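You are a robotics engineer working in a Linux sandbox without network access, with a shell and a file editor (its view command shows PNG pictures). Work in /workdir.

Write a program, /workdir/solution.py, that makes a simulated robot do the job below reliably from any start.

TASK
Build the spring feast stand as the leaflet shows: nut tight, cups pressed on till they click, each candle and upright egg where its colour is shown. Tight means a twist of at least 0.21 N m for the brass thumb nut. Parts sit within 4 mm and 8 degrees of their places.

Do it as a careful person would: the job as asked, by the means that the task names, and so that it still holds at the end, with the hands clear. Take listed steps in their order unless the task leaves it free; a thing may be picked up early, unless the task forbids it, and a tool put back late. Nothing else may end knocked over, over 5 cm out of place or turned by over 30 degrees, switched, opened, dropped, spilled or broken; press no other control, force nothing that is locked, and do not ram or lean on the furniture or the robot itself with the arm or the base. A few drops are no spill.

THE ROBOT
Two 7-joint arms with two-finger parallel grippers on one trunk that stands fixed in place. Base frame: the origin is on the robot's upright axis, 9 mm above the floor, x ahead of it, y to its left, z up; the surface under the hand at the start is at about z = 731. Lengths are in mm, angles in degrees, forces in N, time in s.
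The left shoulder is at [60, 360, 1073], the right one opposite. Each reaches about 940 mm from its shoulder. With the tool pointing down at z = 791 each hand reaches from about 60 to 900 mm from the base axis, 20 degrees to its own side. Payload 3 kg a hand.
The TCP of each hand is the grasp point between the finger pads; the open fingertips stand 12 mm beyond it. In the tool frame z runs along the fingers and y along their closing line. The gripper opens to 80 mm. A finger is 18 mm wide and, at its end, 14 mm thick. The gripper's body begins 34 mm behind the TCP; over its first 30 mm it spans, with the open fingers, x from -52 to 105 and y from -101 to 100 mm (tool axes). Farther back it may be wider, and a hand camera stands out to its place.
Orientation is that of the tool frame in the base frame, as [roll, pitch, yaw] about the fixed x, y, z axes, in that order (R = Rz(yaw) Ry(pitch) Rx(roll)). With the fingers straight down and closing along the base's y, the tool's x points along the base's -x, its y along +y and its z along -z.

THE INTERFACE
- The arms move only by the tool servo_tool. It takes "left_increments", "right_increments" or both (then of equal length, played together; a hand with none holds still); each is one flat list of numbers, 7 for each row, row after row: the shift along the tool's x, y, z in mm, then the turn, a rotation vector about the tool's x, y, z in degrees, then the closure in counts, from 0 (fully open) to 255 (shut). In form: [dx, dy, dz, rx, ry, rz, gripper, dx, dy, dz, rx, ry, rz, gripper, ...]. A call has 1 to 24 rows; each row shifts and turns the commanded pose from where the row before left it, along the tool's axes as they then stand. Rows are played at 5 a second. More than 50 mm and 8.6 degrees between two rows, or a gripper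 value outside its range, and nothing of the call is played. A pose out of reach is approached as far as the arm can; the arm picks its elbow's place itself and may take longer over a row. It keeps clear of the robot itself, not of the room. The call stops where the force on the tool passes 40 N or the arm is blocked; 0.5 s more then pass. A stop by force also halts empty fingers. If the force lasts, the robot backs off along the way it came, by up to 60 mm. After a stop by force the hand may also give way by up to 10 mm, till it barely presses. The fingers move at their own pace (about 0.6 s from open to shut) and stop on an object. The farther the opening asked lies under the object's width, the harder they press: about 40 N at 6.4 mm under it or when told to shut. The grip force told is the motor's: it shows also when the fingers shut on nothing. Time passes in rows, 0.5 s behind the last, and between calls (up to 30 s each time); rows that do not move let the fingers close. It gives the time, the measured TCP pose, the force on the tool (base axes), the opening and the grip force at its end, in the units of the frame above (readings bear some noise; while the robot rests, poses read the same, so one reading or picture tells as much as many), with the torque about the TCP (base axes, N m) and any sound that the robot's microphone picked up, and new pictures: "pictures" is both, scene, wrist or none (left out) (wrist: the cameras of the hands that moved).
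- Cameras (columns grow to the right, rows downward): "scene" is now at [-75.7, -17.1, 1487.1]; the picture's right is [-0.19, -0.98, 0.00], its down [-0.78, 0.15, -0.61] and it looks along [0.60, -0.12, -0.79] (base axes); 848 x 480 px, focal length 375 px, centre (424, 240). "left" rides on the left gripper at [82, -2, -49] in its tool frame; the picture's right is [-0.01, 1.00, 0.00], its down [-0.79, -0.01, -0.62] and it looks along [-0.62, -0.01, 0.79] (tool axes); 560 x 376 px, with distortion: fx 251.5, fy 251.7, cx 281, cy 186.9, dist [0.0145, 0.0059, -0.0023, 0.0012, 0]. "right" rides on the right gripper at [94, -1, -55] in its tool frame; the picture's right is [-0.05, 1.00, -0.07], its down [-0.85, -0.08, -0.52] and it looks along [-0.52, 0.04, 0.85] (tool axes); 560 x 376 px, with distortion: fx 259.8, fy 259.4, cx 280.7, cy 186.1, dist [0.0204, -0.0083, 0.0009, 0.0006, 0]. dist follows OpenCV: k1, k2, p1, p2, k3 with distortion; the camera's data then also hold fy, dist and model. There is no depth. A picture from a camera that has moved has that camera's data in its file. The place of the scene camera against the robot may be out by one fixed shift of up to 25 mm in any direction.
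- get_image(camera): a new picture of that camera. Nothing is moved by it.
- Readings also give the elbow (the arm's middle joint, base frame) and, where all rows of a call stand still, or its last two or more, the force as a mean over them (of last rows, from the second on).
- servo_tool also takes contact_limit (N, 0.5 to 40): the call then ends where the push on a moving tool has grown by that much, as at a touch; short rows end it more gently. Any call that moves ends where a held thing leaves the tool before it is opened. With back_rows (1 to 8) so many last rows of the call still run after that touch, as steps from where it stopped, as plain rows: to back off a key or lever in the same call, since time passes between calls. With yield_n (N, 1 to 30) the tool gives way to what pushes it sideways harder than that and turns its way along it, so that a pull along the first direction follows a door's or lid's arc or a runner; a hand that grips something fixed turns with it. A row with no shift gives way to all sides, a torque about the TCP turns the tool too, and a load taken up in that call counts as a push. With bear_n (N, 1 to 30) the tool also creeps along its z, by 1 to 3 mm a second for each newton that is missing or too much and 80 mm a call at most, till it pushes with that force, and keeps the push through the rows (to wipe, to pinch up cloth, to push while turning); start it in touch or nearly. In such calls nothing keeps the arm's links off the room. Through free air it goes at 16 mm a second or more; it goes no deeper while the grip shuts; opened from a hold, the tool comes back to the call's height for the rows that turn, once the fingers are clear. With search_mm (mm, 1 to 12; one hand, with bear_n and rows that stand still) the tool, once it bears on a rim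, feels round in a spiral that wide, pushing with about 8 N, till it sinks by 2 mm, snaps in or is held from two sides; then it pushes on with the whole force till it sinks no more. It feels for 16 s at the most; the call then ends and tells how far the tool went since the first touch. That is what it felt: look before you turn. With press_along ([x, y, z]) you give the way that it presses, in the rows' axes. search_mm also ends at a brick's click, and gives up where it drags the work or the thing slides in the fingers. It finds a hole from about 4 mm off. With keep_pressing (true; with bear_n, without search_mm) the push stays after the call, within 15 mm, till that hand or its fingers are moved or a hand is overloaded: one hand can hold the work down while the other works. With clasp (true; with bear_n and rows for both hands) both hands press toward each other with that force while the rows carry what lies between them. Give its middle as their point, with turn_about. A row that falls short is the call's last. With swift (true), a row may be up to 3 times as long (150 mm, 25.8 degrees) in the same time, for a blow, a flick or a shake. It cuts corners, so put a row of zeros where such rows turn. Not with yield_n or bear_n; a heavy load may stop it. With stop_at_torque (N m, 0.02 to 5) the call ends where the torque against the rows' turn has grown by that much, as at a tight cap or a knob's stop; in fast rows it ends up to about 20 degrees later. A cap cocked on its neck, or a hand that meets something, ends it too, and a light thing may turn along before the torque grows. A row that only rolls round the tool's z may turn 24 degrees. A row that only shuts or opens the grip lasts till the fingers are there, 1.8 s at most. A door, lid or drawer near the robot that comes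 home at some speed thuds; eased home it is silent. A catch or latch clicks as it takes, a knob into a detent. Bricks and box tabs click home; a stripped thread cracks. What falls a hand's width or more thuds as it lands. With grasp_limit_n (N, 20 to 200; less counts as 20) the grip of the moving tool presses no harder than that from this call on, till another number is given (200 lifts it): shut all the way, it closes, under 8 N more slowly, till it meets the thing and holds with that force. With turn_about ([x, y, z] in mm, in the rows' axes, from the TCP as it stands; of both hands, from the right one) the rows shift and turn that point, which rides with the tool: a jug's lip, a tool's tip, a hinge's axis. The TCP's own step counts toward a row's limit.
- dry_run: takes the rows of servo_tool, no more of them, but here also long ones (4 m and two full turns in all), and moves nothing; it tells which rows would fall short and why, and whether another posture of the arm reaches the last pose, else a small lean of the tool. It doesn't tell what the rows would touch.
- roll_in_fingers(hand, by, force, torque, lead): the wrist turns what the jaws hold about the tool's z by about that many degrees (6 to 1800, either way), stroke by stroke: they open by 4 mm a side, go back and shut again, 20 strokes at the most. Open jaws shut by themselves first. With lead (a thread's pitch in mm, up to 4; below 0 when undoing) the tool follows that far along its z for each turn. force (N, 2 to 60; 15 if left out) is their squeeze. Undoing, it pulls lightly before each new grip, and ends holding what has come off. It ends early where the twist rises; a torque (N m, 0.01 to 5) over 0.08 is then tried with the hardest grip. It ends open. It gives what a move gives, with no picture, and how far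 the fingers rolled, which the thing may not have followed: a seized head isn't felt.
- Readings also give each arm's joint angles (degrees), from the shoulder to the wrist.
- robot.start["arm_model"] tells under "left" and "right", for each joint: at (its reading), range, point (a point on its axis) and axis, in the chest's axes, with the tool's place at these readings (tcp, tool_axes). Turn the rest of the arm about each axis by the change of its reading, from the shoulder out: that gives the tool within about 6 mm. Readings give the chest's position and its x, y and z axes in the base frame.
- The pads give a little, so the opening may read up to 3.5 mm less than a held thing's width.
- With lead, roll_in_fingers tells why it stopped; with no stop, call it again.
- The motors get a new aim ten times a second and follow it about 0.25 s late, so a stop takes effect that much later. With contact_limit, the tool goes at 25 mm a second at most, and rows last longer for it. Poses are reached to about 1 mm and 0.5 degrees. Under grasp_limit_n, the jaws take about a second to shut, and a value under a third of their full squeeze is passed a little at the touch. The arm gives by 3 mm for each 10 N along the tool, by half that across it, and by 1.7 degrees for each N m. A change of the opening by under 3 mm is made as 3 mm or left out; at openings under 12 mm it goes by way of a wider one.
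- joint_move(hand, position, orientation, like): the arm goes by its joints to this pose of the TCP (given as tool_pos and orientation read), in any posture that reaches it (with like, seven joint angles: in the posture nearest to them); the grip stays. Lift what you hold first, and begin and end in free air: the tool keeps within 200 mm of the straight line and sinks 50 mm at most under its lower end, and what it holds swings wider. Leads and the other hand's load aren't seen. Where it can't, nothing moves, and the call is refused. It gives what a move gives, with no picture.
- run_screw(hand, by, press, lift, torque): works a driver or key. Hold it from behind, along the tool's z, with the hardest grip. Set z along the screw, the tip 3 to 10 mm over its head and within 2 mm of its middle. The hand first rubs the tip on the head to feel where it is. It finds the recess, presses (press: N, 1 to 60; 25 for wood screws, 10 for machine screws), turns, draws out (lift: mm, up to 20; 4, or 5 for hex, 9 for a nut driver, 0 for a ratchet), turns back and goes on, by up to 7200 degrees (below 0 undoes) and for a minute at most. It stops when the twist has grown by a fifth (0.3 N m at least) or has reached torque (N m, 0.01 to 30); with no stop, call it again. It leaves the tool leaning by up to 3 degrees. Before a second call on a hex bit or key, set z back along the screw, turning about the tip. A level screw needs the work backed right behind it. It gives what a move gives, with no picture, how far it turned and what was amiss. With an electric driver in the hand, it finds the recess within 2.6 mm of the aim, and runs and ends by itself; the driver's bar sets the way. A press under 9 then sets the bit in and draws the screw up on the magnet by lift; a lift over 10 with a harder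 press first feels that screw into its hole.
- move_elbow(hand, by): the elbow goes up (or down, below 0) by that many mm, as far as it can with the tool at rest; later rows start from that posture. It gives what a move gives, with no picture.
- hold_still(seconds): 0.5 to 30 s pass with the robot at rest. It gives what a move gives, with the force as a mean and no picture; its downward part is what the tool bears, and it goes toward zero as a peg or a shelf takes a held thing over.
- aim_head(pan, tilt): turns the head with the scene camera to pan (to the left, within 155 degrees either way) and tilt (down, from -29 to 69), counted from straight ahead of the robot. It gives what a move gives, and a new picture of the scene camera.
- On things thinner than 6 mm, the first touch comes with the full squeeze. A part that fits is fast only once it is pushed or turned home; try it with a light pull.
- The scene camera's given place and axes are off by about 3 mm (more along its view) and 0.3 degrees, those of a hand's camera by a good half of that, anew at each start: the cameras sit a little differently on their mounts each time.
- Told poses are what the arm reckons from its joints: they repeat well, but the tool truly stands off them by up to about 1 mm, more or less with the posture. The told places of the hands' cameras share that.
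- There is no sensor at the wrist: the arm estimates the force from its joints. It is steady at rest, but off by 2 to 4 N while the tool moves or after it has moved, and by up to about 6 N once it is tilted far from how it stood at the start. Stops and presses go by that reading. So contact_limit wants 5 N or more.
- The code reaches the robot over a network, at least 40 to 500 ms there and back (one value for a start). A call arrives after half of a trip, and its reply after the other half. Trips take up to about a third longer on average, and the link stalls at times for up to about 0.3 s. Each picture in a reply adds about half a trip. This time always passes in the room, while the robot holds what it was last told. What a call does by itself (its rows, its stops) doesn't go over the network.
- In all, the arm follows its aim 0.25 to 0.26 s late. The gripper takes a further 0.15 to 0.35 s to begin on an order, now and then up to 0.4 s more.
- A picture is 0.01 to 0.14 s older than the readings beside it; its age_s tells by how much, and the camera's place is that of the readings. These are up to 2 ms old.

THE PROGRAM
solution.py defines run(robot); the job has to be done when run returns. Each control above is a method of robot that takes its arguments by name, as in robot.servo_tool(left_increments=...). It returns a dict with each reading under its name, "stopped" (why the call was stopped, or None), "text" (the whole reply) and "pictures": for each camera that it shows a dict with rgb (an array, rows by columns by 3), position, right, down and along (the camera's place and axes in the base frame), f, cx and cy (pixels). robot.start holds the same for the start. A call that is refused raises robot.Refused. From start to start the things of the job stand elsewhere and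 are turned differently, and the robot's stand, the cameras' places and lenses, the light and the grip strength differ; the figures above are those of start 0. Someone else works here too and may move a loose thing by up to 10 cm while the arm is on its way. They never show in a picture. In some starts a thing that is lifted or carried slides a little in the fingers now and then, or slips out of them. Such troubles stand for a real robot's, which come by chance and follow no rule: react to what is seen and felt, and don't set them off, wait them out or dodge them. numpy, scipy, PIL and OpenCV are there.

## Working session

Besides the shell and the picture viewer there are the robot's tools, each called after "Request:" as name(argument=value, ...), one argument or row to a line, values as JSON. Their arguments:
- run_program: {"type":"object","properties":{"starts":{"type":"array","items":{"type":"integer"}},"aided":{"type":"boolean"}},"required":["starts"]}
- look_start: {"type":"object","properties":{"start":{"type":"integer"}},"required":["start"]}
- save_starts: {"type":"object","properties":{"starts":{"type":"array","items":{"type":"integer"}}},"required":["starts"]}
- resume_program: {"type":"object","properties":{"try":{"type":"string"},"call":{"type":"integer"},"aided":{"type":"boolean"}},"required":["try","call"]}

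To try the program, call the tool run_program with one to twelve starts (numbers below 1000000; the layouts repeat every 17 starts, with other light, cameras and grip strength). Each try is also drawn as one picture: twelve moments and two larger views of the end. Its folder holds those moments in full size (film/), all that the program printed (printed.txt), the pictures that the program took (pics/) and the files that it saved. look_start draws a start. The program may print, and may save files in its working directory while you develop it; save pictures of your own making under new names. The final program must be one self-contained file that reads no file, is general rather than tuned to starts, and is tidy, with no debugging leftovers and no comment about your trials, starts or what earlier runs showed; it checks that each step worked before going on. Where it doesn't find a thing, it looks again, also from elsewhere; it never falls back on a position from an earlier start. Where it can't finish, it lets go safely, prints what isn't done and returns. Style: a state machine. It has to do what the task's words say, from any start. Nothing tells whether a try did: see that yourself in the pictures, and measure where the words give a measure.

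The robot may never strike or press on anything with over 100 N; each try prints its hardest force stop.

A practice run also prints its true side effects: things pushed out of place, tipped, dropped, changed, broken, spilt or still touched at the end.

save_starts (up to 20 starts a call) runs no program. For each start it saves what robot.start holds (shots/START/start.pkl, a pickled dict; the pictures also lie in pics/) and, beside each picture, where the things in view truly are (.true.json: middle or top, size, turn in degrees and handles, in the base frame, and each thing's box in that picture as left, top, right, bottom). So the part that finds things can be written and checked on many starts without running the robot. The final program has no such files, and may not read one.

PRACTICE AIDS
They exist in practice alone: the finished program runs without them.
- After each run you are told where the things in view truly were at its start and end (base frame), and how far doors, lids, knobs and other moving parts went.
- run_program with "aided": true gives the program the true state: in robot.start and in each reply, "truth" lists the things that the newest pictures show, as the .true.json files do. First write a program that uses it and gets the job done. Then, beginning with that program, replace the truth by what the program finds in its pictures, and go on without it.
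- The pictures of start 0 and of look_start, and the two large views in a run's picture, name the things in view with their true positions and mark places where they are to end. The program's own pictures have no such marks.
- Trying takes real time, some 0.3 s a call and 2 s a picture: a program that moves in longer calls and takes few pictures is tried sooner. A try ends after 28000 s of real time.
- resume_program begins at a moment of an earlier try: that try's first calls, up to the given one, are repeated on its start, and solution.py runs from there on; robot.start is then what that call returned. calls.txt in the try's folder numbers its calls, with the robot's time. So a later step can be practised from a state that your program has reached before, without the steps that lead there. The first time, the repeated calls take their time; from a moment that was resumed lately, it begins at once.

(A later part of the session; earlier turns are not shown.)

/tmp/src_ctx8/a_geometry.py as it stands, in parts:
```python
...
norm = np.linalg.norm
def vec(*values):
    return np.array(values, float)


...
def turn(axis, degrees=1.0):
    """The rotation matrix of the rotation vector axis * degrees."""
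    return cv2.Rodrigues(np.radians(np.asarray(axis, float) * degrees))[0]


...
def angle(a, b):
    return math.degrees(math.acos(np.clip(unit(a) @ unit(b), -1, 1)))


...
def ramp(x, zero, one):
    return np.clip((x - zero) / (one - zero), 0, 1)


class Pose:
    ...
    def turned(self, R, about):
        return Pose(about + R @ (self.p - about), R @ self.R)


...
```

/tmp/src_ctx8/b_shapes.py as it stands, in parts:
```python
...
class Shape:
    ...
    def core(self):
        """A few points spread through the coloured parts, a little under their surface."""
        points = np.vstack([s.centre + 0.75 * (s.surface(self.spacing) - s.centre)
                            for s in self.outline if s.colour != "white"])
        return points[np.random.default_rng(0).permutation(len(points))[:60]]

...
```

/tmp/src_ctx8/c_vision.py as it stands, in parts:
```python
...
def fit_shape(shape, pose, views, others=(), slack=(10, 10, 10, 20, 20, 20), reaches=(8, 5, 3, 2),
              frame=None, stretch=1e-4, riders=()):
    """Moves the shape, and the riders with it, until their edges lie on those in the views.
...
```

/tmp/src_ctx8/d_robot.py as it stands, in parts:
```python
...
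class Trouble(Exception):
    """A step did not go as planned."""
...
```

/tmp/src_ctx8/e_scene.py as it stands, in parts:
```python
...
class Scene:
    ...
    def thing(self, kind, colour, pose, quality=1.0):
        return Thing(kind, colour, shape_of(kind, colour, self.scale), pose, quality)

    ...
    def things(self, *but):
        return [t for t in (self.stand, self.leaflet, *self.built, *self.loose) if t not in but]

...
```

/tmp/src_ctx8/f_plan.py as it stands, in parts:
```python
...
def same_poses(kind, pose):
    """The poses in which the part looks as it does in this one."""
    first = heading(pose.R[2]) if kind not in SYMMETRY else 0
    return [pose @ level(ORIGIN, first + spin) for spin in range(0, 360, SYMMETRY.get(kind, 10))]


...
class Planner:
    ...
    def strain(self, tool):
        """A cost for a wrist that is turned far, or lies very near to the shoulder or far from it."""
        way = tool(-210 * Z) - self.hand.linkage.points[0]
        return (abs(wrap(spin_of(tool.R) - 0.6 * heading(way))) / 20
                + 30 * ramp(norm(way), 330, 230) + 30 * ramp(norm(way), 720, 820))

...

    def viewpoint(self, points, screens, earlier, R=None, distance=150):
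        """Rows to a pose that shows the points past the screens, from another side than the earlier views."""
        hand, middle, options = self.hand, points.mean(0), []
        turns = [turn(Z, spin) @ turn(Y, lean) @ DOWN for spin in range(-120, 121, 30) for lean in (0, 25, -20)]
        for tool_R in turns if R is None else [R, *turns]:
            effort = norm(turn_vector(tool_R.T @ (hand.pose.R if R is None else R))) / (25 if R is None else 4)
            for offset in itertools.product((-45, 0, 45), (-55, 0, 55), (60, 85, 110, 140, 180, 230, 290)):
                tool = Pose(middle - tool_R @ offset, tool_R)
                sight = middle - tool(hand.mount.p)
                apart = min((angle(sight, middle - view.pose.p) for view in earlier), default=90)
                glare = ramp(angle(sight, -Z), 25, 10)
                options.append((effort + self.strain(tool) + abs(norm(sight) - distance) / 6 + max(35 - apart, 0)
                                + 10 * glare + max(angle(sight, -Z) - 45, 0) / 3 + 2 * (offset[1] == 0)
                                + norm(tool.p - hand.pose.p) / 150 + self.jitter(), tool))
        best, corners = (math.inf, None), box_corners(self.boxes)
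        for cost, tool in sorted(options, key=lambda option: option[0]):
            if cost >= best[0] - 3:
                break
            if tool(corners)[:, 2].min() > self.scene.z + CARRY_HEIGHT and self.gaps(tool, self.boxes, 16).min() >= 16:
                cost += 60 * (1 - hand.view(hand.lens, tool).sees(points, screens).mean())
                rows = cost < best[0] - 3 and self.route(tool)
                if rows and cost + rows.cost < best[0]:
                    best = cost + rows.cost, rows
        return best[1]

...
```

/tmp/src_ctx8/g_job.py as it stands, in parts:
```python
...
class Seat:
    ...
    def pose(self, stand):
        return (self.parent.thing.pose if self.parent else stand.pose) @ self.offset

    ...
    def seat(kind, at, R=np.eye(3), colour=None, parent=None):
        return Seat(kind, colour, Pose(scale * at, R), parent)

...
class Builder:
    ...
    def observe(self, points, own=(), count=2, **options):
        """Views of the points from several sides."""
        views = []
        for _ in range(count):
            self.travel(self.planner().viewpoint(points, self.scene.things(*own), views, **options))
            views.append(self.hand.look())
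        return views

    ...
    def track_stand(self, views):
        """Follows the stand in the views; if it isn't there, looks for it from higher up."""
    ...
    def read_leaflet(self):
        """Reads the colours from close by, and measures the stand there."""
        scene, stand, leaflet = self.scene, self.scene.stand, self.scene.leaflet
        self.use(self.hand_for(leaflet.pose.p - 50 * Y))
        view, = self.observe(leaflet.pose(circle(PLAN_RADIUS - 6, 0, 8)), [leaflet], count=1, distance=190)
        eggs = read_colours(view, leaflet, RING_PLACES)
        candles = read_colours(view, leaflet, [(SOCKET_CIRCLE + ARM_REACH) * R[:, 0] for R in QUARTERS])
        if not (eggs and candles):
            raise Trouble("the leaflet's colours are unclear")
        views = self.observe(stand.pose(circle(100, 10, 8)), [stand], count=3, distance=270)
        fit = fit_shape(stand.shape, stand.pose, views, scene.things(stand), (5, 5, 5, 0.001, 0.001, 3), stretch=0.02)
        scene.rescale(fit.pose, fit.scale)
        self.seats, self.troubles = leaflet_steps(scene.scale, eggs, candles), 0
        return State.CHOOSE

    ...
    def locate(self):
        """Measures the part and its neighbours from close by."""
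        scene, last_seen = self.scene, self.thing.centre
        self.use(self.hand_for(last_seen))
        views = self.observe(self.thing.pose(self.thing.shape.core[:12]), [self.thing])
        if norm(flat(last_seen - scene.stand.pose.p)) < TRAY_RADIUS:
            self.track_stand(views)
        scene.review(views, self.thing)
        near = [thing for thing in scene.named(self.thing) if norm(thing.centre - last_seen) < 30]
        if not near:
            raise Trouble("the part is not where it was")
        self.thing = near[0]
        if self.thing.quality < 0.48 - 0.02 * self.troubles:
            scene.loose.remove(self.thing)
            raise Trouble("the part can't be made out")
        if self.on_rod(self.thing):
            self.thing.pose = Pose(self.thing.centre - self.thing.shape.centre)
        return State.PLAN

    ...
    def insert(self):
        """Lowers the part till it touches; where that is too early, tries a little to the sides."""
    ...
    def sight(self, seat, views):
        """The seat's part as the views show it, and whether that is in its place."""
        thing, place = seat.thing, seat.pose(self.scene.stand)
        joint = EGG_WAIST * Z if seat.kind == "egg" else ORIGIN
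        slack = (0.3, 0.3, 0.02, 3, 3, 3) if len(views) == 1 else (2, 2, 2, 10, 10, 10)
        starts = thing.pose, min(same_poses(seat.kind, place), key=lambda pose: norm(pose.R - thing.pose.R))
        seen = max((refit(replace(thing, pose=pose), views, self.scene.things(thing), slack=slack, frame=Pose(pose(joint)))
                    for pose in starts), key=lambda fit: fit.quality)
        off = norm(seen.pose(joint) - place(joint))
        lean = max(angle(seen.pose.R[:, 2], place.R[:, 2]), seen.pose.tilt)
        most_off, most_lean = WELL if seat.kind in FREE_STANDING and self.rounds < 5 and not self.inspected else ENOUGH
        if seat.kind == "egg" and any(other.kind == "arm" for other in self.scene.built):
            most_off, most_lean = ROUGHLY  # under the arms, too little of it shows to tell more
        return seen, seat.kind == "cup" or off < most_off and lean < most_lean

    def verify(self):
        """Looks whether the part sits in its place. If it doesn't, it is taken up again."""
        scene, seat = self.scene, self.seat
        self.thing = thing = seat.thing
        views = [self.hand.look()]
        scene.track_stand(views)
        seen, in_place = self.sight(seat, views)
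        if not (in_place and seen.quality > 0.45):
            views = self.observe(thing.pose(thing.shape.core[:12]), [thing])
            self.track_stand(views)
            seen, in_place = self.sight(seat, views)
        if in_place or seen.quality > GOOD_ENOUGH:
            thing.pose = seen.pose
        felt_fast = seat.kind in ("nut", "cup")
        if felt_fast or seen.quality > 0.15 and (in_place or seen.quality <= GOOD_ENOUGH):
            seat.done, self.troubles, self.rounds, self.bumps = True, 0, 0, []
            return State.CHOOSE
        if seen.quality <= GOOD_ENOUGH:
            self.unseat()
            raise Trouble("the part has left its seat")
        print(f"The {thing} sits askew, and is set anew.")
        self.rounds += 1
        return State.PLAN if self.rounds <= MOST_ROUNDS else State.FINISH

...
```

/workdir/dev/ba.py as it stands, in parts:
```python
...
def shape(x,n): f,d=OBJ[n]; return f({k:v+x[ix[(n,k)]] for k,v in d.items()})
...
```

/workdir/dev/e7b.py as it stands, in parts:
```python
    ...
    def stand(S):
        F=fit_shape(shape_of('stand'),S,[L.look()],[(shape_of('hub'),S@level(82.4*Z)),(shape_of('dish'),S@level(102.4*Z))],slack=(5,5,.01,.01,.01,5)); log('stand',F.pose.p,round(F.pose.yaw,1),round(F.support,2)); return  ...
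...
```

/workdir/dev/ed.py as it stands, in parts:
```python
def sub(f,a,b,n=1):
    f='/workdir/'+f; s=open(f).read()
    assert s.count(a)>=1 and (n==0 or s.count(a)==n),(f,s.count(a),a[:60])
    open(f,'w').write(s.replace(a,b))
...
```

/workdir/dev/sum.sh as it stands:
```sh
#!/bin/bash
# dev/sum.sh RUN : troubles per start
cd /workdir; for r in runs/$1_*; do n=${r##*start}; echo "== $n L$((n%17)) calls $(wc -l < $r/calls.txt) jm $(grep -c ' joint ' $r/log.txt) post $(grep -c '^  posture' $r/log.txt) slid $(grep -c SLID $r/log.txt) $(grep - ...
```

```bash
cd /workdir && cat dev/ed.py && python3 - <<'E'
import sys; sys.path.insert(0,'dev')
from ed import *
# viewpoint: wanted slant
sub('src/f_plan.py','''    def viewpoint(self, points, screens, earlier, R=None, distance=150):
        """Rows to a pose that shows the points past the screens, from another side than the earlier views."""''','''    def viewpoint(self, points, screens, earlier, R=None, distance=150, slant=25):
        """Rows to a pose that shows the points past the screens, from another side than the earlier views.

        The line of sight should be about that long, and at least that far off the vertical.
        """''')
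sub('src/f_plan.py','''                glare = ramp(angle(sight, -Z), 25, 10)
                options.append((effort + self.strain(tool) + abs(norm(sight) - distance) / 6 + max(35 - apart, 0)
                                + 10 * glare + max(angle(sight, -Z) - 45, 0) / 3 + 2 * (offset[1] == 0)''','''                steeper = slant - angle(sight, -Z)
                options.append((effort + self.strain(tool) + abs(norm(sight) - distance) / 6 + max(slant + 10 - apart, 0)
                                + max(steeper * slant / 37, -(steeper + 20) / 3, 0) + 2 * (offset[1] == 0)''')
sub('src/f_plan.py','''itertools.product((-45, 0, 45), (-55, 0, 55), (60, 85, 110, 140, 180, 230, 290)):''','''itertools.product(vec(-20, 25, 70) - slant, (-55, 0, 55), (60, 85, 110, 140, 180, 230, 290)):''')
sub('src/g_job.py','''        fit = fit_shape(stand.shape, stand.pose, views, scene.things(stand), (5, 5, 5, 0.001, 0.001, 3), stretch=0.02)
''','''        self.track_stand(views)
        fit = fit_shape(stand.shape, stand.pose, views, scene.things(stand), (5, 5, 5, 0.001, 0.001, 3), stretch=0.02)
        if fit.support < 0.45:
            raise Trouble("the stand can't be measured")
''')
sub('src/g_job.py','''        starts = thing.pose, min(same_poses(seat.kind, place), key=lambda pose: norm(pose.R - thing.pose.R))
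''','''        starts = [thing.pose, min(same_poses(seat.kind, place), key=lambda pose: norm(pose.R - thing.pose.R))]
        if seat.kind == "egg":  # it can rest in its ring at any slant
            starts += [place.turned(turn(turn(Z, yaw)[:, 0], lean), place(joint)) for lean in (25, 55, 85) for yaw in range(0, 360, 45)]
''')
sub('src/g_job.py','''        seen, in_place = self.sight(seat, views)
        if not (in_place and seen.quality > 0.45):
            views = self.observe(thing.pose(thing.shape.core[:12]), [thing])
''','''        seen, in_place = self.sight(seat, views)
        if seat.kind == "egg" or not (in_place and seen.quality > 0.45):
            views = self.observe(thing.pose(thing.shape.core[:12]), [thing], **(dict(slant=55, distance=180, count=3) if seat.kind == "egg" else {}))
''')
E
grep -n 'fit[0-9]* r1[0-9][0-9] \[[0-9]*, [0-9]*, [0-9]*\]' runs/03[025]_*/log.txt | awk -F: '!s[$1]++' | sed 's/.*runs.//; s/log.txt:[0-9]*://' | cut -c1-130
```

```text
def sub(f,a,b,n=1):
    f='/workdir/'+f; s=open(f).read()
    assert s.count(a)>=1 and (n==0 or s.count(a)==n),(f,s.count(a),a[:60])
    open(f,'w').write(s.replace(a,b))
def between(f,a,b,new):
    """replace from the start of a up to the start of b"""
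    f='/workdir/'+f; s=open(f).read(); i=s.index(a); j=s.index(b,i+1) if b else len(s)
    open(f,'w').write(s[:i]+new+s[j:])
030_start37/  fit2 r135 [26, 28, 30] d (-0.6 -0.8 1.0) rot (0.0 -0.0 -0.1) sup 0.96 len 5792
030_start38/  fit2 r136 [25, 27, 29] d (-2.1 3.1 3.5) rot (-0.0 -0.0 0.2) sup 0.94 len 5588
030_start40/  fit2 r129 [26, 28, 30] d (-0.9 0.9 0.5) rot (-0.0 -0.0 0.1) sup 0.94 len 5460
030_start41/  fit2 r133 [25, 27, 29] d (1.1 -1.0 1.6) rot (-0.0 -0.0 -0.4) sup 0.07 len 5872
030_start44/  fit2 r137 [25, 27, 29] d (-0.8 0.3 0.7) rot (-0.0 -0.0 0.1) sup 0.80 len 6700
030_start52/  fit2 r132 [26, 28, 30] d (-0.6 -0.3 1.8) rot (-0.0 0.0 0.0) sup 0.94 len 5380
030_start53/  fit2 r137 [26, 28, 30] d (0.7 -1.6 0.4) rot (0.0 0.0 -0.0) sup 0.93 len 6012
030_start56/  fit2 r138 [25, 27, 29] d (-0.6 -0.8 2.4) rot (-0.0 0.0 1.2) sup 0.08 len 5296
032_start46/  fit2 r135 [25, 27, 29] d (-0.2 -0.3 1.0) rot (-0.0 -0.0 -0.1) sup 0.11 len 5532
032_start47/  fit2 r139 [26, 28, 30] d (-0.2 -1.1 -0.1) rot (0.0 0.0 0.2) sup 0.92 len 5156
032_start49/  fit2 r131 [26, 28, 30] d (-0.2 0.0 0.9) rot (-0.0 0.0 0.0) sup 0.91 len 5072
032_start50/  fit2 r132 [25, 27, 29] d (0.5 1.2 -1.1) rot (0.0 0.0 -0.0) sup 0.92 len 5284
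032_start51/  fit2 r138 [26, 28, 30] d (-0.7 -0.4 0.9) rot (0.0 0.0 -0.1) sup 0.96 len 6164
032_start59/  fit2 r138 [25, 27, 29] d (-0.8 -0.3 1.5) rot (0.0 0.0 0.1) sup 0.96 len 5908
032_start60/  fit2 r128 [26, 28, 30] d (0.2 0.9 -0.3) rot (-0.0 -0.0 0.3) sup 0.90 len 4600
032_start62/  fit2 r140 [26, 28, 30] d (0.2 0.2 -0.5) rot (0.0 0.0 -0.0) sup 0.89 len 6212
032_start65/  fit2 r130 [25, 27, 29] d (-0.0 -0.8 -0.9) rot (0.0 -0.0 -0.3) sup 0.92 len 5088
032_start73/  fit2 r139 [25, 27, 29] d (-0.3 -0.7 0.1) rot (0.0 -0.0 0.0) sup 0.92 len 5460
035_start54/  fit2 r134 [25, 27, 29] d (-1.1 -1.2 -0.3) rot (0.0 -0.0 -0.5) sup 0.10 len 4968
035_start55/  fit2 r136 [25, 27, 29] d (-0.5 1.1 1.2) rot (-0.0 0.0 0.1) sup 0.92 len 6028
035_start57/  fit2 r129 [26, 28, 30] d (-0.5 -0.2 0.6) rot (0.0 -0.0 -0.2) sup 0.92 len 5356
035_start58/  fit2 r133 [25, 27, 29] d (0.7 -0.5 1.2) rot (-0.0 -0.0 0.2) sup 0.93 len 5332
035_start61/  fit2 r137 [26, 28, 30] d (-0.1 -0.1 3.1) rot (-0.0 -0.0 0.2) sup 0.86 len 5596
035_start63/  fit2 r135 [25, 27, 29] d (0.9 0.3 -1.1) rot (0.0 0.0 0.0) sup 0.96 len 5676
035_start69/  fit2 r132 [25, 27, 29] d (-0.4 -0.2 0.7) rot (-0.0 0.0 -0.2) sup 0.95 len 5516
035_start70/  fit2 r137 [25, 27, 29] d (-0.3 1.8 -0.6) rot (-0.0 0.0 0.1) sup 0.92 len 5616
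035_start77/  fit2 r128 [25, 27, 29] d (1.1 0.4 -2.6) rot (0.0 0.0 0.0) sup 0.92 len 5324
035_start90/  fit2 r139 [25, 27, 29] d (-0.9 -1.5 1.3) rot (0.0 -0.0 0.0) sup 0.91 len 5712
```

```bash
cd /workdir && python3 - <<'E'
import sys; sys.path.insert(0,'dev')
from ed import *
sub('src/g_job.py','''        self.track_stand(views)
        fit = fit_shape(stand.shape, stand.pose, views, scene.things(stand), (5, 5, 5, 0.001, 0.001, 3), stretch=0.02)
        if fit.support < 0.45:
            raise Trouble("the stand can't be measured")
''','''        fit = fit_shape(stand.shape, stand.pose, views, scene.things(stand), (5, 5, 5, 0.001, 0.001, 3), stretch=0.02)
        if fit.support < 0.5 - 0.03 * self.troubles:
            self.track_stand(views)
            raise Trouble("the stand is not where it was")
''')
E
./mk "STOP=lambda s,n: n=='locate' and s.seat.kind=='hub'"
```

```text
(no output)
```

Request:
run_program(
  starts=[50,33,54,56,51,38,46,77],
  aided=true,
)

```text
start 50: the program ran to its end; ended at 602 s after 276 calls; force stops 0; side effects: none; picture: runs/036_start50/film.png
truly, at the start (base frame, mm): copper feast stand middle [558.0, -1.0, 793.0], turned -82.0 degrees; walnut hub block middle [531.0, 293.0, 749.0], turned -163.0 degrees; copper top dish middle [551.0, 415.0, 753.0], turned 132.0 degrees; ribboned wheat pot middle [421.0, 312.0, 773.0], turned 90.0 degrees; brass candle arm middle [815.0, 345.0, 744.0], turned -125.0 degrees; red feast candle middle [647.0, -275.0, 780.0], turned -98.0 degrees; red wooden egg middle [720.0, -175.0, 749.0], turned -44.0 degrees; brass candle arm middle [713.0, 512.0, 744.0], turned 137.0 degrees; blue feast candle middle [628.0, -176.0, 780.0], turned -126.0 degrees; blue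 wooden egg middle [504.0, -170.0, 764.0], turned 135.0 degrees; brass candle arm middle [545.0, 496.0, 744.0], turned 155.0 degrees; green feast candle middle [625.0, -213.0, 780.0], turned 29.0 degrees; green wooden egg middle [550.0, -254.0, 766.0], turned -177.0 degrees; brass candle arm middle [608.0, 206.0, 753.0], turned -89.0 degrees; yellow feast candle middle [655.0, -395.0, 780.0], turned -127.0 degrees; yellow wooden egg middle [560.0, -317.0, 766.0], turned 100.0 degrees
truly, at the end (base frame, mm): copper feast stand middle [558.0, -1.0, 793.0], turned -82.0 degrees; walnut hub block middle [531.0, 293.0, 749.0], turned -163.0 degrees; copper top dish middle [551.0, 415.0, 753.0], turned 132.0 degrees; ribboned wheat pot middle [421.0, 312.0, 773.0], turned 90.0 degrees; brass candle arm middle [815.0, 345.0, 744.0], turned -125.0 degrees; red feast candle middle [647.0, -275.0, 780.0], turned -98.0 degrees; red wooden egg middle [756.0, -524.0, 749.0], turned -80.0 degrees; brass candle arm middle [713.0, 512.0, 744.0], turned 137.0 degrees; blue feast candle middle [535.0, -504.0, 771.0], turned 167.0 degrees; blue wooden egg middle [504.0, -170.0, 764.0], turned 135.0 degrees; brass candle arm middle [545.0, 496.0, 744.0], turned 155.0 degrees; green feast candle middle [625.0, -213.0, 780.0], turned 29.0 degrees; green wooden egg middle [550.0, -254.0, 766.0], turned -177.0 degrees; brass candle arm middle [608.0, 206.0, 753.0], turned -89.0 degrees; yellow feast candle middle [655.0, -395.0, 780.0], turned -127.0 degrees; yellow wooden egg middle [560.0, -317.0, 766.0], turned 100.0 degrees
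Not done: red egg, blue egg, green egg,

start 33: the program ran to its end; ended at 568 s after 243 calls; force stops 0; side effects: none; picture: runs/036_start33/film.png
truly, at the start (base frame, mm): copper feast stand middle [558.0, -1.0, 793.0], turned -82.0 degrees; walnut hub block middle [531.0, 293.0, 749.0], turned -163.0 degrees; copper top dish middle [551.0, 415.0, 753.0], turned 132.0 degrees; ribboned wheat pot middle [421.0, 312.0, 773.0], turned 90.0 degrees; brass candle arm middle [815.0, 346.0, 744.0], turned -125.0 degrees; red feast candle middle [647.0, -275.0, 780.0], turned -98.0 degrees; red wooden egg middle [720.0, -174.0, 749.0], turned -44.0 degrees; brass candle arm middle [713.0, 512.0, 744.0], turned 137.0 degrees; blue feast candle middle [628.0, -175.0, 780.0], turned -126.0 degrees; blue wooden egg middle [505.0, -170.0, 764.0], turned 135.0 degrees; brass candle arm middle [545.0, 496.0, 744.0], turned 155.0 degrees; green feast candle middle [625.0, -213.0, 780.0], turned 29.0 degrees; green wooden egg middle [550.0, -254.0, 766.0], turned -177.0 degrees; brass candle arm middle [608.0, 207.0, 753.0], turned -89.0 degrees; yellow feast candle middle [655.0, -394.0, 780.0], turned -127.0 degrees; yellow wooden egg middle [560.0, -317.0, 766.0], turned 100.0 degrees
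truly, at the end (base frame, mm): copper feast stand middle [558.0, 0.0, 793.0], turned -82.0 degrees; walnut hub block middle [531.0, 293.0, 749.0], turned -163.0 degrees; copper top dish middle [551.0, 415.0, 753.0], turned 132.0 degrees; ribboned wheat pot middle [421.0, 312.0, 773.0], turned 90.0 degrees; brass candle arm middle [815.0, 346.0, 744.0], turned -125.0 degrees; red feast candle middle [647.0, -275.0, 780.0], turned -98.0 degrees; red wooden egg middle [607.0, 66.0, 762.0], turned -143.0 degrees; brass candle arm middle [713.0, 512.0, 744.0], turned 137.0 degrees; blue feast candle middle [537.0, -497.0, 771.0], turned 166.0 degrees; blue wooden egg middle [493.0, 49.0, 762.0], turned 145.0 degrees; brass candle arm middle [545.0, 496.0, 744.0], turned 155.0 degrees; green feast candle middle [625.0, -213.0, 780.0], turned 29.0 degrees; green wooden egg middle [509.0, -65.0, 762.0], turned -179.0 degrees; brass candle arm middle [608.0, 207.0, 753.0], turned -89.0 degrees; yellow feast candle middle [655.0, -394.0, 780.0], turned -127.0 degrees; yellow wooden egg middle [623.0, -48.0, 762.0], turned 93.0 degrees
Not done: hub, arm, arm, arm, arm, dish,

start 54: the program ran to its end; ended at 311 s after 144 calls; force stops 0; side effects: none; picture: runs/036_start54/film.png
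truly, at the start (base frame, mm): copper feast stand middle [470.0, -133.0, 798.0], turned -107.0 degrees; walnut hub block middle [429.0, 153.0, 753.0], turned -158.0 degrees; copper top dish middle [471.0, 271.0, 757.0], turned 96.0 degrees; ribboned wheat pot middle [427.0, 55.0, 786.0], turned 79.0 degrees; brass candle arm middle [733.0, 247.0, 748.0], turned 35.0 degrees; red feast candle middle [575.0, -409.0, 785.0], turned -95.0 degrees; red wooden egg middle [305.0, -443.0, 760.0], turned -35.0 degrees; brass candle arm middle [491.0, 129.0, 757.0], turned -68.0 degrees; blue feast candle middle [594.0, -369.0, 785.0], turned 149.0 degrees; blue wooden egg middle [304.0, -234.0, 760.0], turned 156.0 degrees; brass candle arm middle [610.0, 279.0, 757.0], turned -122.0 degrees; green feast candle middle [563.0, -564.0, 785.0], turned 108.0 degrees; green wooden egg middle [493.0, -419.0, 771.0], turned 71.0 degrees; brass candle arm middle [543.0, 27.0, 748.0], turned 15.0 degrees; yellow feast candle middle [562.0, -480.0, 785.0], turned 129.0 degrees; yellow wooden egg middle [482.0, -484.0, 771.0], turned 55.0 degrees
truly, at the end (base frame, mm): copper feast stand middle [470.0, -133.0, 798.0], turned -107.0 degrees; walnut hub block middle [429.0, 153.0, 753.0], turned -158.0 degrees; copper top dish middle [471.0, 271.0, 757.0], turned 96.0 degrees; ribboned wheat pot middle [427.0, 55.0, 786.0], turned 79.0 degrees; brass candle arm middle [733.0, 247.0, 748.0], turned 35.0 degrees; red feast candle middle [575.0, -408.0, 785.0], turned -95.0 degrees; red wooden egg middle [544.0, -94.0, 767.0], turned -36.0 degrees; brass candle arm middle [491.0, 129.0, 757.0], turned -68.0 degrees; blue feast candle middle [594.0, -368.0, 785.0], turned 149.0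 degrees; blue wooden egg middle [431.0, -59.0, 767.0], turned -159.0 degrees; brass candle arm middle [610.0, 279.0, 757.0], turned -122.0 degrees; green feast candle middle [563.0, -563.0, 785.0], turned 108.0 degrees; green wooden egg middle [396.0, -171.0, 767.0], turned 125.0 degrees; brass candle arm middle [543.0, 27.0, 748.0], turned 15.0 degrees; yellow feast candle middle [562.0, -480.0, 785.0], turned 129.0 degrees; yellow wooden egg middle [509.0, -206.0, 767.0], turned 21.0 degrees
Not done: hub, arm, arm, arm, arm, dish,

start 56: the program ran to its end; ended at 429 s after 174 calls; force stops 0; side effects: none; picture: runs/036_start56/film.png
truly, at the start (base frame, mm): copper feast stand middle [535.0, 106.0, 808.0], turned -90.0 degrees; walnut hub block middle [504.0, 418.0, 761.0], turned -89.0 degrees; copper top dish middle [498.0, 536.0, 765.0], turned 174.0 degrees; ribboned wheat pot middle [849.0, 528.0, 770.0], turned -106.0 degrees; brass candle arm middle [625.0, 335.0, 765.0], turned -47.0 degrees; red feast candle middle [589.0, -145.0, 793.0], turned 7.0 degrees; red wooden egg middle [368.0, -359.0, 768.0], turned 14.0 degrees; brass candle arm middle [685.0, 337.0, 765.0], turned -44.0 degrees; yellow feast candle middle [596.0, -232.0, 793.0], turned -154.0 degrees; yellow wooden egg middle [514.0, -148.0, 779.0], turned -97.0 degrees; brass candle arm middle [422.0, 560.0, 756.0], turned 79.0 degrees; green feast candle middle [610.0, -283.0, 793.0], turned 16.0 degrees; green wooden egg middle [390.0, -273.0, 777.0], turned 120.0 degrees; brass candle arm middle [390.0, 428.0, 756.0], turned 100.0 degrees; blue feast candle middle [615.0, -54.0, 793.0], turned -14.0 degrees; blue wooden egg middle [515.0, -216.0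, 779.0], turned -104.0 degrees
truly, at the end (base frame, mm): copper feast stand middle [535.0, 106.0, 808.0], turned -90.0 degrees; walnut hub block middle [504.0, 418.0, 761.0], turned -89.0 degrees; copper top dish middle [498.0, 536.0, 765.0], turned 174.0 degrees; ribboned wheat pot middle [849.0, 528.0, 770.0], turned -106.0 degrees; brass candle arm middle [625.0, 335.0, 765.0], turned -47.0 degrees; red feast candle middle [589.0, -145.0, 793.0], turned 7.0 degrees; red wooden egg middle [596.0, 166.0, 775.0], turned -120.0 degrees; brass candle arm middle [685.0, 337.0, 765.0], turned -44.0 degrees; yellow feast candle middle [596.0, -232.0, 793.0], turned -154.0 degrees; yellow wooden egg middle [475.0, 167.0, 775.0], turned -57.0 degrees; brass candle arm middle [422.0, 560.0, 756.0], turned 79.0 degrees; green feast candle middle [610.0, -283.0, 793.0], turned 16.0 degrees; green wooden egg middle [474.0, 45.0, 775.0], turned -106.0 degrees; brass candle arm middle [390.0, 428.0, 756.0], turned 100.0 degrees; blue feast candle middle [615.0, -54.0, 793.0], turned -14.0 degrees; blue wooden egg middle [595.0, 45.0, 775.0], turned 8.0 degrees
Not done: hub, arm, arm, arm, arm, dish,

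start 51: the program ran to its end; ended at 452 s after 192 calls; force stops 0; side effects: none; picture: runs/036_start51/film.png
truly, at the start (base frame, mm): copper feast stand middle [446.0, -135.0, 795.0], turned -78.0 degrees; walnut hub block middle [372.0, 144.0, 749.0], turned -91.0 degrees; copper top dish middle [398.0, 239.0, 753.0], turned -64.0 degrees; ribboned wheat pot middle [400.0, 58.0, 783.0], turned -112.0 degrees; brass candle arm middle [719.0, 219.0, 744.0], turned 77.0 degrees; red feast candle middle [502.0, -433.0, 781.0], turned -96.0 degrees; red wooden egg middle [232.0, -415.0, 756.0], turned 89.0 degrees; brass candle arm middle [592.0, 84.0, 752.0], turned -151.0 degrees; blue feast candle middle [521.0, -397.0, 781.0], turned -153.0 degrees; blue wooden egg middle [416.0, -495.0, 767.0], turned 162.0 degrees; brass candle arm middle [595.0, 203.0, 756.0], turned 83.0 degrees; green feast candle middle [497.0, -524.0, 781.0], turned 23.0 degrees; green wooden egg middle [426.0, -429.0, 767.0], turned 81.0 degrees; brass candle arm middle [597.0, 2.0, 749.0], turned -14.0 degrees; yellow feast candle middle [516.0, -558.0, 781.0], turned 126.0 degrees; yellow wooden egg middle [506.0, -341.0, 765.0], turned -114.0 degrees
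truly, at the end (base frame, mm): copper feast stand middle [446.0, -136.0, 795.0], turned -78.0 degrees; walnut hub block middle [372.0, 144.0, 749.0], turned -91.0 degrees; copper top dish middle [398.0, 239.0, 753.0], turned -64.0 degrees; ribboned wheat pot middle [400.0, 58.0, 783.0], turned -112.0 degrees; brass candle arm middle [719.0, 219.0, 744.0], turned 77.0 degrees; red wooden egg middle [492.0, -65.0, 763.0], turned 44.0 degrees; brass candle arm middle [592.0, 84.0, 752.0], turned -151.0 degrees; blue wooden egg middle [375.0, -90.0, 763.0], turned 139.0 degrees; brass candle arm middle [595.0, 203.0, 756.0], turned 83.0 degrees; green wooden egg middle [400.0, -208.0, 763.0], turned -159.0 degrees; brass candle arm middle [597.0, 2.0, 749.0], turned -14.0 degrees; yellow wooden egg middle [517.0, -183.0, 763.0], turned -66.0 degrees; brass thumb nut middle [432.0, 375.0, 738.0], turned -37.0 degrees; brass candle cup middle [279.0, -118.0, 745.0], turned -126.0 degrees; brass candle cup middle [626.0, -228.0, 745.0], turned 23.0 degrees; feast stand leaflet middle [793.0, -150.0, 863.0], turned -93.0 degrees
Not done: hub, arm, arm, arm, arm, dish,

start 38: the program ran to its end; ended at 365 s after 177 calls; force stops 0; side effects: none; picture: runs/036_start38/film.png
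truly, at the start (base frame, mm): copper feast stand middle [577.0, -88.0, 799.0], turned -82.0 degrees; walnut hub block middle [476.0, 154.0, 753.0], turned -157.0 degrees; copper top dish middle [462.0, 257.0, 757.0], turned 126.0 degrees; ribboned wheat pot middle [443.0, 383.0, 777.0], turned 20.0 degrees; brass candle arm middle [567.0, 275.0, 757.0], turned 46.0 degrees; red feast candle middle [627.0, -389.0, 785.0], turned -14.0 degrees; red wooden egg middle [575.0, -562.0, 760.0], turned -104.0 degrees; brass candle arm middle [540.0, 97.0, 756.0], turned 84.0 degrees; blue feast candle middle [625.0, -512.0, 785.0], turned 159.0 degrees; blue wooden egg middle [476.0, -609.0, 760.0], turned 67.0 degrees; brass candle arm middle [607.0, 408.0, 748.0], turned 50.0 degrees; green feast candle middle [647.0, -305.0, 785.0], turned 141.0 degrees; green wooden egg middle [557.0, -438.0, 771.0], turned -112.0 degrees; brass candle arm middle [605.0, 228.0, 757.0], turned -15.0 degrees; yellow feast candle middle [653.0, -456.0, 785.0], turned 2.0 degrees; yellow wooden egg middle [556.0, -372.0, 770.0], turned -29.0 degrees
truly, at the end (base frame, mm): copper feast stand middle [577.0, -88.0, 799.0], turned -82.0 degrees; walnut hub block middle [476.0, 154.0, 753.0], turned -157.0 degrees; copper top dish middle [462.0, 257.0, 757.0], turned 126.0 degrees; ribboned wheat pot middle [443.0, 383.0, 777.0], turned 20.0 degrees; brass candle arm middle [567.0, 275.0, 757.0], turned 46.0 degrees; red feast candle middle [626.0, -390.0, 785.0], turned -14.0 degrees; red wooden egg middle [627.0, -21.0, 767.0], turned 176.0 degrees; brass candle arm middle [540.0, 97.0, 756.0], turned 84.0 degrees; blue feast candle middle [625.0, -514.0, 785.0], turned 159.0 degrees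; blue wooden egg middle [510.0, -38.0, 767.0], turned 106.0 degrees; brass candle arm middle [607.0, 408.0, 748.0], turned 50.0 degrees; green feast candle middle [647.0, -306.0, 785.0], turned 141.0 degrees; green wooden egg middle [527.0, -155.0, 767.0], turned -84.0 degrees; brass candle arm middle [605.0, 228.0, 757.0], turned -15.0 degrees; yellow feast candle middle [652.0, -457.0, 785.0], turned 2.0 degrees; yellow wooden egg middle [644.0, -139.0, 767.0], turned -9.0 degrees
Not done: hub, arm, arm, arm, arm, dish,

start 46: the program ran to its end; ended at 298 s after 144 calls; force stops 0; side effects: none; picture: runs/036_start46/film.png
truly, at the start (base frame, mm): copper feast stand middle [576.0, -26.0, 797.0], turned -96.0 degrees; walnut hub block middle [449.0, 273.0, 751.0], turned 73.0 degrees; copper top dish middle [478.0, 376.0, 755.0], turned 88.0 degrees; ribboned wheat pot middle [667.0, 156.0, 784.0], turned -94.0 degrees; brass candle arm middle [840.0, 299.0, 747.0], turned 19.0 degrees; red feast candle middle [645.0, -279.0, 783.0], turned 151.0 degrees; red wooden egg middle [531.0, -494.0, 758.0], turned -148.0 degrees; brass candle arm middle [744.0, 191.0, 747.0], turned 97.0 degrees; blue feast candle middle [665.0, -220.0, 783.0], turned -154.0 degrees; blue wooden egg middle [745.0, -299.0, 758.0], turned -76.0 degrees; brass candle arm middle [728.0, 411.0, 749.0], turned -5.0 degrees; green feast candle middle [692.0, -417.0, 783.0], turned 109.0 degrees; green wooden egg middle [591.0, -364.0, 769.0], turned -26.0 degrees; brass candle arm middle [452.0, 467.0, 747.0], turned 34.0 degrees; yellow feast candle middle [693.0, -330.0, 783.0], turned -132.0 degrees; yellow wooden egg middle [583.0, -298.0, 769.0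], turned 147.0 degrees
truly, at the end (base frame, mm): copper feast stand middle [576.0, -26.0, 797.0], turned -96.0 degrees; walnut hub block middle [449.0, 273.0, 751.0], turned 73.0 degrees; copper top dish middle [478.0, 376.0, 755.0], turned 88.0 degrees; ribboned wheat pot middle [667.0, 156.0, 784.0], turned -94.0 degrees; brass candle arm middle [840.0, 299.0, 747.0], turned 19.0 degrees; red feast candle middle [645.0, -278.0, 783.0], turned 151.0 degrees; red wooden egg middle [641.0, 27.0, 765.0], turned -60.0 degrees; brass candle arm middle [744.0, 191.0, 747.0], turned 97.0 degrees; blue feast candle middle [665.0, -220.0, 783.0], turned -154.0 degrees; blue wooden egg middle [523.0, 39.0, 765.0], turned -78.0 degrees; brass candle arm middle [728.0, 411.0, 749.0], turned -5.0 degrees; green feast candle middle [692.0, -416.0, 783.0], turned 109.0 degrees; green wooden egg middle [511.0, -79.0, 765.0], turned -68.0 degrees; brass candle arm middle [452.0, 467.0, 747.0], turned 34.0 degrees; yellow feast candle middle [693.0, -329.0, 783.0], turned -132.0 degrees; yellow wooden egg middle [629.0, -91.0, 765.0], turned 154.0 degrees
Not done: hub, arm, arm, arm, arm, dish,

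start 77: the program ran to its end; ended at 295 s after 144 calls; force stops 0; side effects: none; picture: runs/036_start77/film.png
truly, at the start (base frame, mm): copper feast stand middle [540.0, -142.0, 800.0], turned -82.0 degrees; walnut hub block middle [441.0, 178.0, 757.0], turned 76.0 degrees; copper top dish middle [489.0, 277.0, 760.0], turned -125.0 degrees; ribboned wheat pot middle [503.0, 63.0, 788.0], turned 0.0 degrees; brass candle arm middle [713.0, -23.0, 752.0], turned -66.0 degrees; red feast candle middle [595.0, -382.0, 787.0], turned 43.0 degrees; red wooden egg middle [398.0, -570.0, 763.0], turned -136.0 degrees; brass candle arm middle [674.0, 57.0, 745.0], turned -171.0 degrees; blue feast candle middle [602.0, -346.0, 787.0], turned 162.0 degrees; blue wooden egg middle [679.0, -366.0, 763.0], turned -85.0 degrees; brass candle arm middle [815.0, 235.0, 752.0], turned 135.0 degrees; green feast candle middle [557.0, -476.0, 787.0], turned 65.0 degrees; green wooden egg middle [504.0, -392.0, 773.0], turned -124.0 degrees; brass candle arm middle [365.0, 27.0, 752.0], turned -89.0 degrees; yellow feast candle middle [542.0, -540.0, 787.0], turned 32.0 degrees; yellow wooden egg middle [493.0, -454.0, 773.0], turned 121.0 degrees
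truly, at the end (base frame, mm): copper feast stand middle [540.0, -142.0, 800.0], turned -82.0 degrees; walnut hub block middle [441.0, 178.0, 757.0], turned 76.0 degrees; copper top dish middle [489.0, 277.0, 760.0], turned -125.0 degrees; ribboned wheat pot middle [503.0, 63.0, 788.0], turned 0.0 degrees; brass candle arm middle [713.0, -23.0, 752.0], turned -66.0 degrees; red feast candle middle [596.0, -383.0, 787.0], turned 43.0 degrees; red wooden egg middle [588.0, -79.0, 770.0], turned -106.0 degrees; brass candle arm middle [674.0, 57.0, 745.0], turned -171.0 degrees; blue feast candle middle [602.0, -346.0, 787.0], turned 162.0 degrees; blue wooden egg middle [476.0, -95.0, 770.0], turned 139.0 degrees; brass candle arm middle [815.0, 235.0, 752.0], turned 135.0 degrees; green feast candle middle [557.0, -476.0, 787.0], turned 65.0 degrees; green wooden egg middle [493.0, -206.0, 770.0], turned 180.0 degrees; brass candle arm middle [365.0, 27.0, 752.0], turned -89.0 degrees; yellow feast candle middle [543.0, -541.0, 787.0], turned 32.0 degrees; yellow wooden egg middle [604.0, -190.0, 770.0], turned -160.0 degrees
Not done: hub, arm, arm, arm, arm, dish,
```

```bash
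cd /workdir && dev/sum.sh 036 14; for r in runs/036_*; do echo $r; grep '^  sight' $r/log.txt | sed 's/ideal ([^)]*)//; s/dyaw.*//' | awk 'NR%2==0' | cut -c9-130; done
```

```text
== 33 L16 calls 242 jm 1 post 0 slid 0  3 SET_ASIDE   
1 The red egg sits askew, and is set anew.
2 align (red egg): there is no room to put the part down
1 The red egg sits askew, and is set anew.
1 Not done: hub, arm, arm, arm, arm, dish, nut, cup, cup, cup, cup, pot, blue candle, gre
== 38 L4 calls 176 jm 1 post 0 slid 0   
1 pick (red egg): the hand met something on its way to the part
1 The blue egg sits askew, and is set anew.
1 Not done: hub, arm, arm, arm, arm, dish, nut, cup, cup, cup, cup, pot, blue candle, gre
== 46 L12 calls 143 jm 0 post 0 slid 0   
1 Not done: hub, arm, arm, arm, arm, dish, nut, cup, cup, cup, cup, pot, blue candle, gre
== 50 L16 calls 275 jm 0 post 0 slid 0  16 SET_ASIDE   
1 Not done: red egg, blue egg, green egg, yellow egg, hub, arm, arm, arm, arm, dish, nut,
== 51 L0 calls 192 jm 0 post 0 slid 0   
2 The red egg sits askew, and is set anew.
1 Not done: hub, arm, arm, arm, arm, dish, nut, cup, cup, cup, cup, pot, blue candle, gre
== 54 L3 calls 143 jm 0 post 0 slid 0   
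1 Not done: hub, arm, arm, arm, arm, dish, nut, cup, cup, cup, cup, pot, blue candle, gre
== 56 L5 calls 173 jm 1 post 0 slid 0  1 SET_ASIDE   
2 insert (green egg): no free way for the hand
1 Not done: hub, arm, arm, arm, arm, dish, nut, cup, cup, cup, cup, pot, yellow candle, g
== 77 L9 calls 143 jm 1 post 0 slid 0   
1 Not done: hub, arm, arm, arm, arm, dish, nut, cup, cup, cup, cup, pot, blue candle, gre
runs/036_start33
red egg fit10 False q0.70 off (15.3 -7.0 12.5)  tilt 60.7 err(0.1 0.5 0.4) tilt 61/62 
red egg fit17 False q0.86 off (-7.2 7.8 4.7)  tilt 34.8 err(-0.4 0.4 0.8) tilt 35/35 
red egg fit23 True q0.88 off (1.1 0.7 0.2)  tilt 3.2 err(0.6 0.3 0.7) tilt 3/2 
blue egg fit29 True q0.82 off (0.6 0.4 0.1)  tilt 1.9 err(0.1 0.8 0.7) tilt 2/0 
green egg fit35 True q0.86 off (-1.3 0.3 0.1)  tilt 1.8 err(0.0 0.3 0.7) tilt 2/1 
yellow egg fit41 True q0.78 off (-1.0 0.3 -0.0)  tilt 1.9 err(-0.3 -0.5 0.5) tilt 2/1 
runs/036_start38
red egg fit9 True q0.84 off (-0.3 -2.6 0.1)  tilt 5.1 err(-0.7 1.8 0.8) tilt 5/3 
blue egg fit15 False q0.76 off (1.9 0.9 0.2)  tilt 6.5 err(-0.1 1.8 0.8) tilt 7/4 
blue egg fit21 True q0.79 off (-0.0 0.8 0.0)  tilt 1.1 err(-0.1 1.8 0.8) tilt 1/4 
green egg fit27 True q0.86 off (0.3 -0.1 -0.2)  tilt 2.6 err(-0.3 2.0 0.6) tilt 3/4 
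yellow egg fit33 True q0.67 off (-0.8 -1.2 0.2)  tilt 2.2 err(-1.5 2.3 1.0) tilt 2/0 
runs/036_start46
red egg fit8 True q0.84 off (0.6 -0.0 0.1)  tilt 0.3 err(0.2 -0.7 -0.4) tilt 0/1 
blue egg fit14 True q0.85 off (0.6 -0.3 0.3)  tilt 1.4 err(0.3 -0.9 -0.2) tilt 1/0 
green egg fit20 True q0.83 off (1.6 -0.0 -0.3)  tilt 1.9 err(0.7 -0.6 -0.7) tilt 2/0 
yellow egg fit26 True q0.75 off (-1.0 0.9 -0.3)  tilt 2.5 err(-1.2 -0.4 -0.8) tilt 2/0 
runs/036_start50
runs/036_start51
red egg fit8 False q0.77 off (9.7 2.5 3.0)  tilt 31.9 err(-0.7 0.2 -0.0) tilt 32/32 
red egg fit14 False q0.83 off (0.7 -2.3 -0.3)  tilt 6.3 err(0.3 -0.6 0.5) tilt 6/5 
red egg fit20 True q0.82 off (-0.5 0.9 -0.4)  tilt 1.6 err(-0.1 -0.7 0.5) tilt 2/2 
blue egg fit26 True q0.83 off (1.3 -0.1 -0.5)  tilt 2.7 err(0.5 -0.4 0.4) tilt 3/1 
green egg fit32 True q0.88 off (0.3 -0.4 -0.1)  tilt 0.4 err(-0.6 0.5 0.8) tilt 0/1 
yellow egg fit38 True q0.77 off (-0.2 0.9 -0.3)  tilt 1.3 err(0.0 0.7 0.6) tilt 1/0 
runs/036_start54
red egg fit8 True q0.87 off (1.8 0.9 -0.1)  tilt 4.0 err(-0.4 0.0 -0.8) tilt 4/3 
blue egg fit14 True q0.88 off (1.0 -0.8 -0.1)  tilt 2.1 err(0.5 -0.3 -0.7) tilt 2/1 
green egg fit20 True q0.89 off (-0.3 -0.3 -0.0)  tilt 0.8 err(0.0 -0.4 -0.7) tilt 1/0 
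yellow egg fit26 True q0.74 off (0.4 1.5 0.0)  tilt 2.0 err(-0.7 0.1 -0.6) tilt 2/1 
runs/036_start56
red egg fit8 True q0.87 off (0.3 2.3 0.7)  tilt 3.7 err(0.2 0.4 0.2) tilt 4/0 
yellow egg fit14 True q0.64 off (1.6 -1.1 0.2)  tilt 2.5 err(0.3 -1.0 -0.3) tilt 3/1 
green egg fit23 True q0.87 off (-0.7 0.4 0.3)  tilt 1.6 err(-0.9 0.1 -0.2) tilt 2/3 
blue egg fit29 True q0.87 off (1.2 0.6 0.1)  tilt 2.2 err(0.4 -0.4 -0.4) tilt 2/0 
runs/036_start77
red egg fit8 True q0.74 off (-0.6 0.3 -0.4)  tilt 1.0 err(-0.2 -0.1 -0.2) tilt 1/1 
blue egg fit14 True q0.79 off (0.9 -0.6 0.0)  tilt 2.1 err(1.1 -0.2 0.1) tilt 2/0 
green egg fit20 True q0.83 off (0.6 -0.1 0.1)  tilt 0.8 err(0.0 -0.1 0.2) tilt 1/0 
yellow egg fit26 True q0.60 off (-0.2 -0.2 0.3)  tilt 0.5 err(0.0 -0.3 0.4) tilt 1/1 
```

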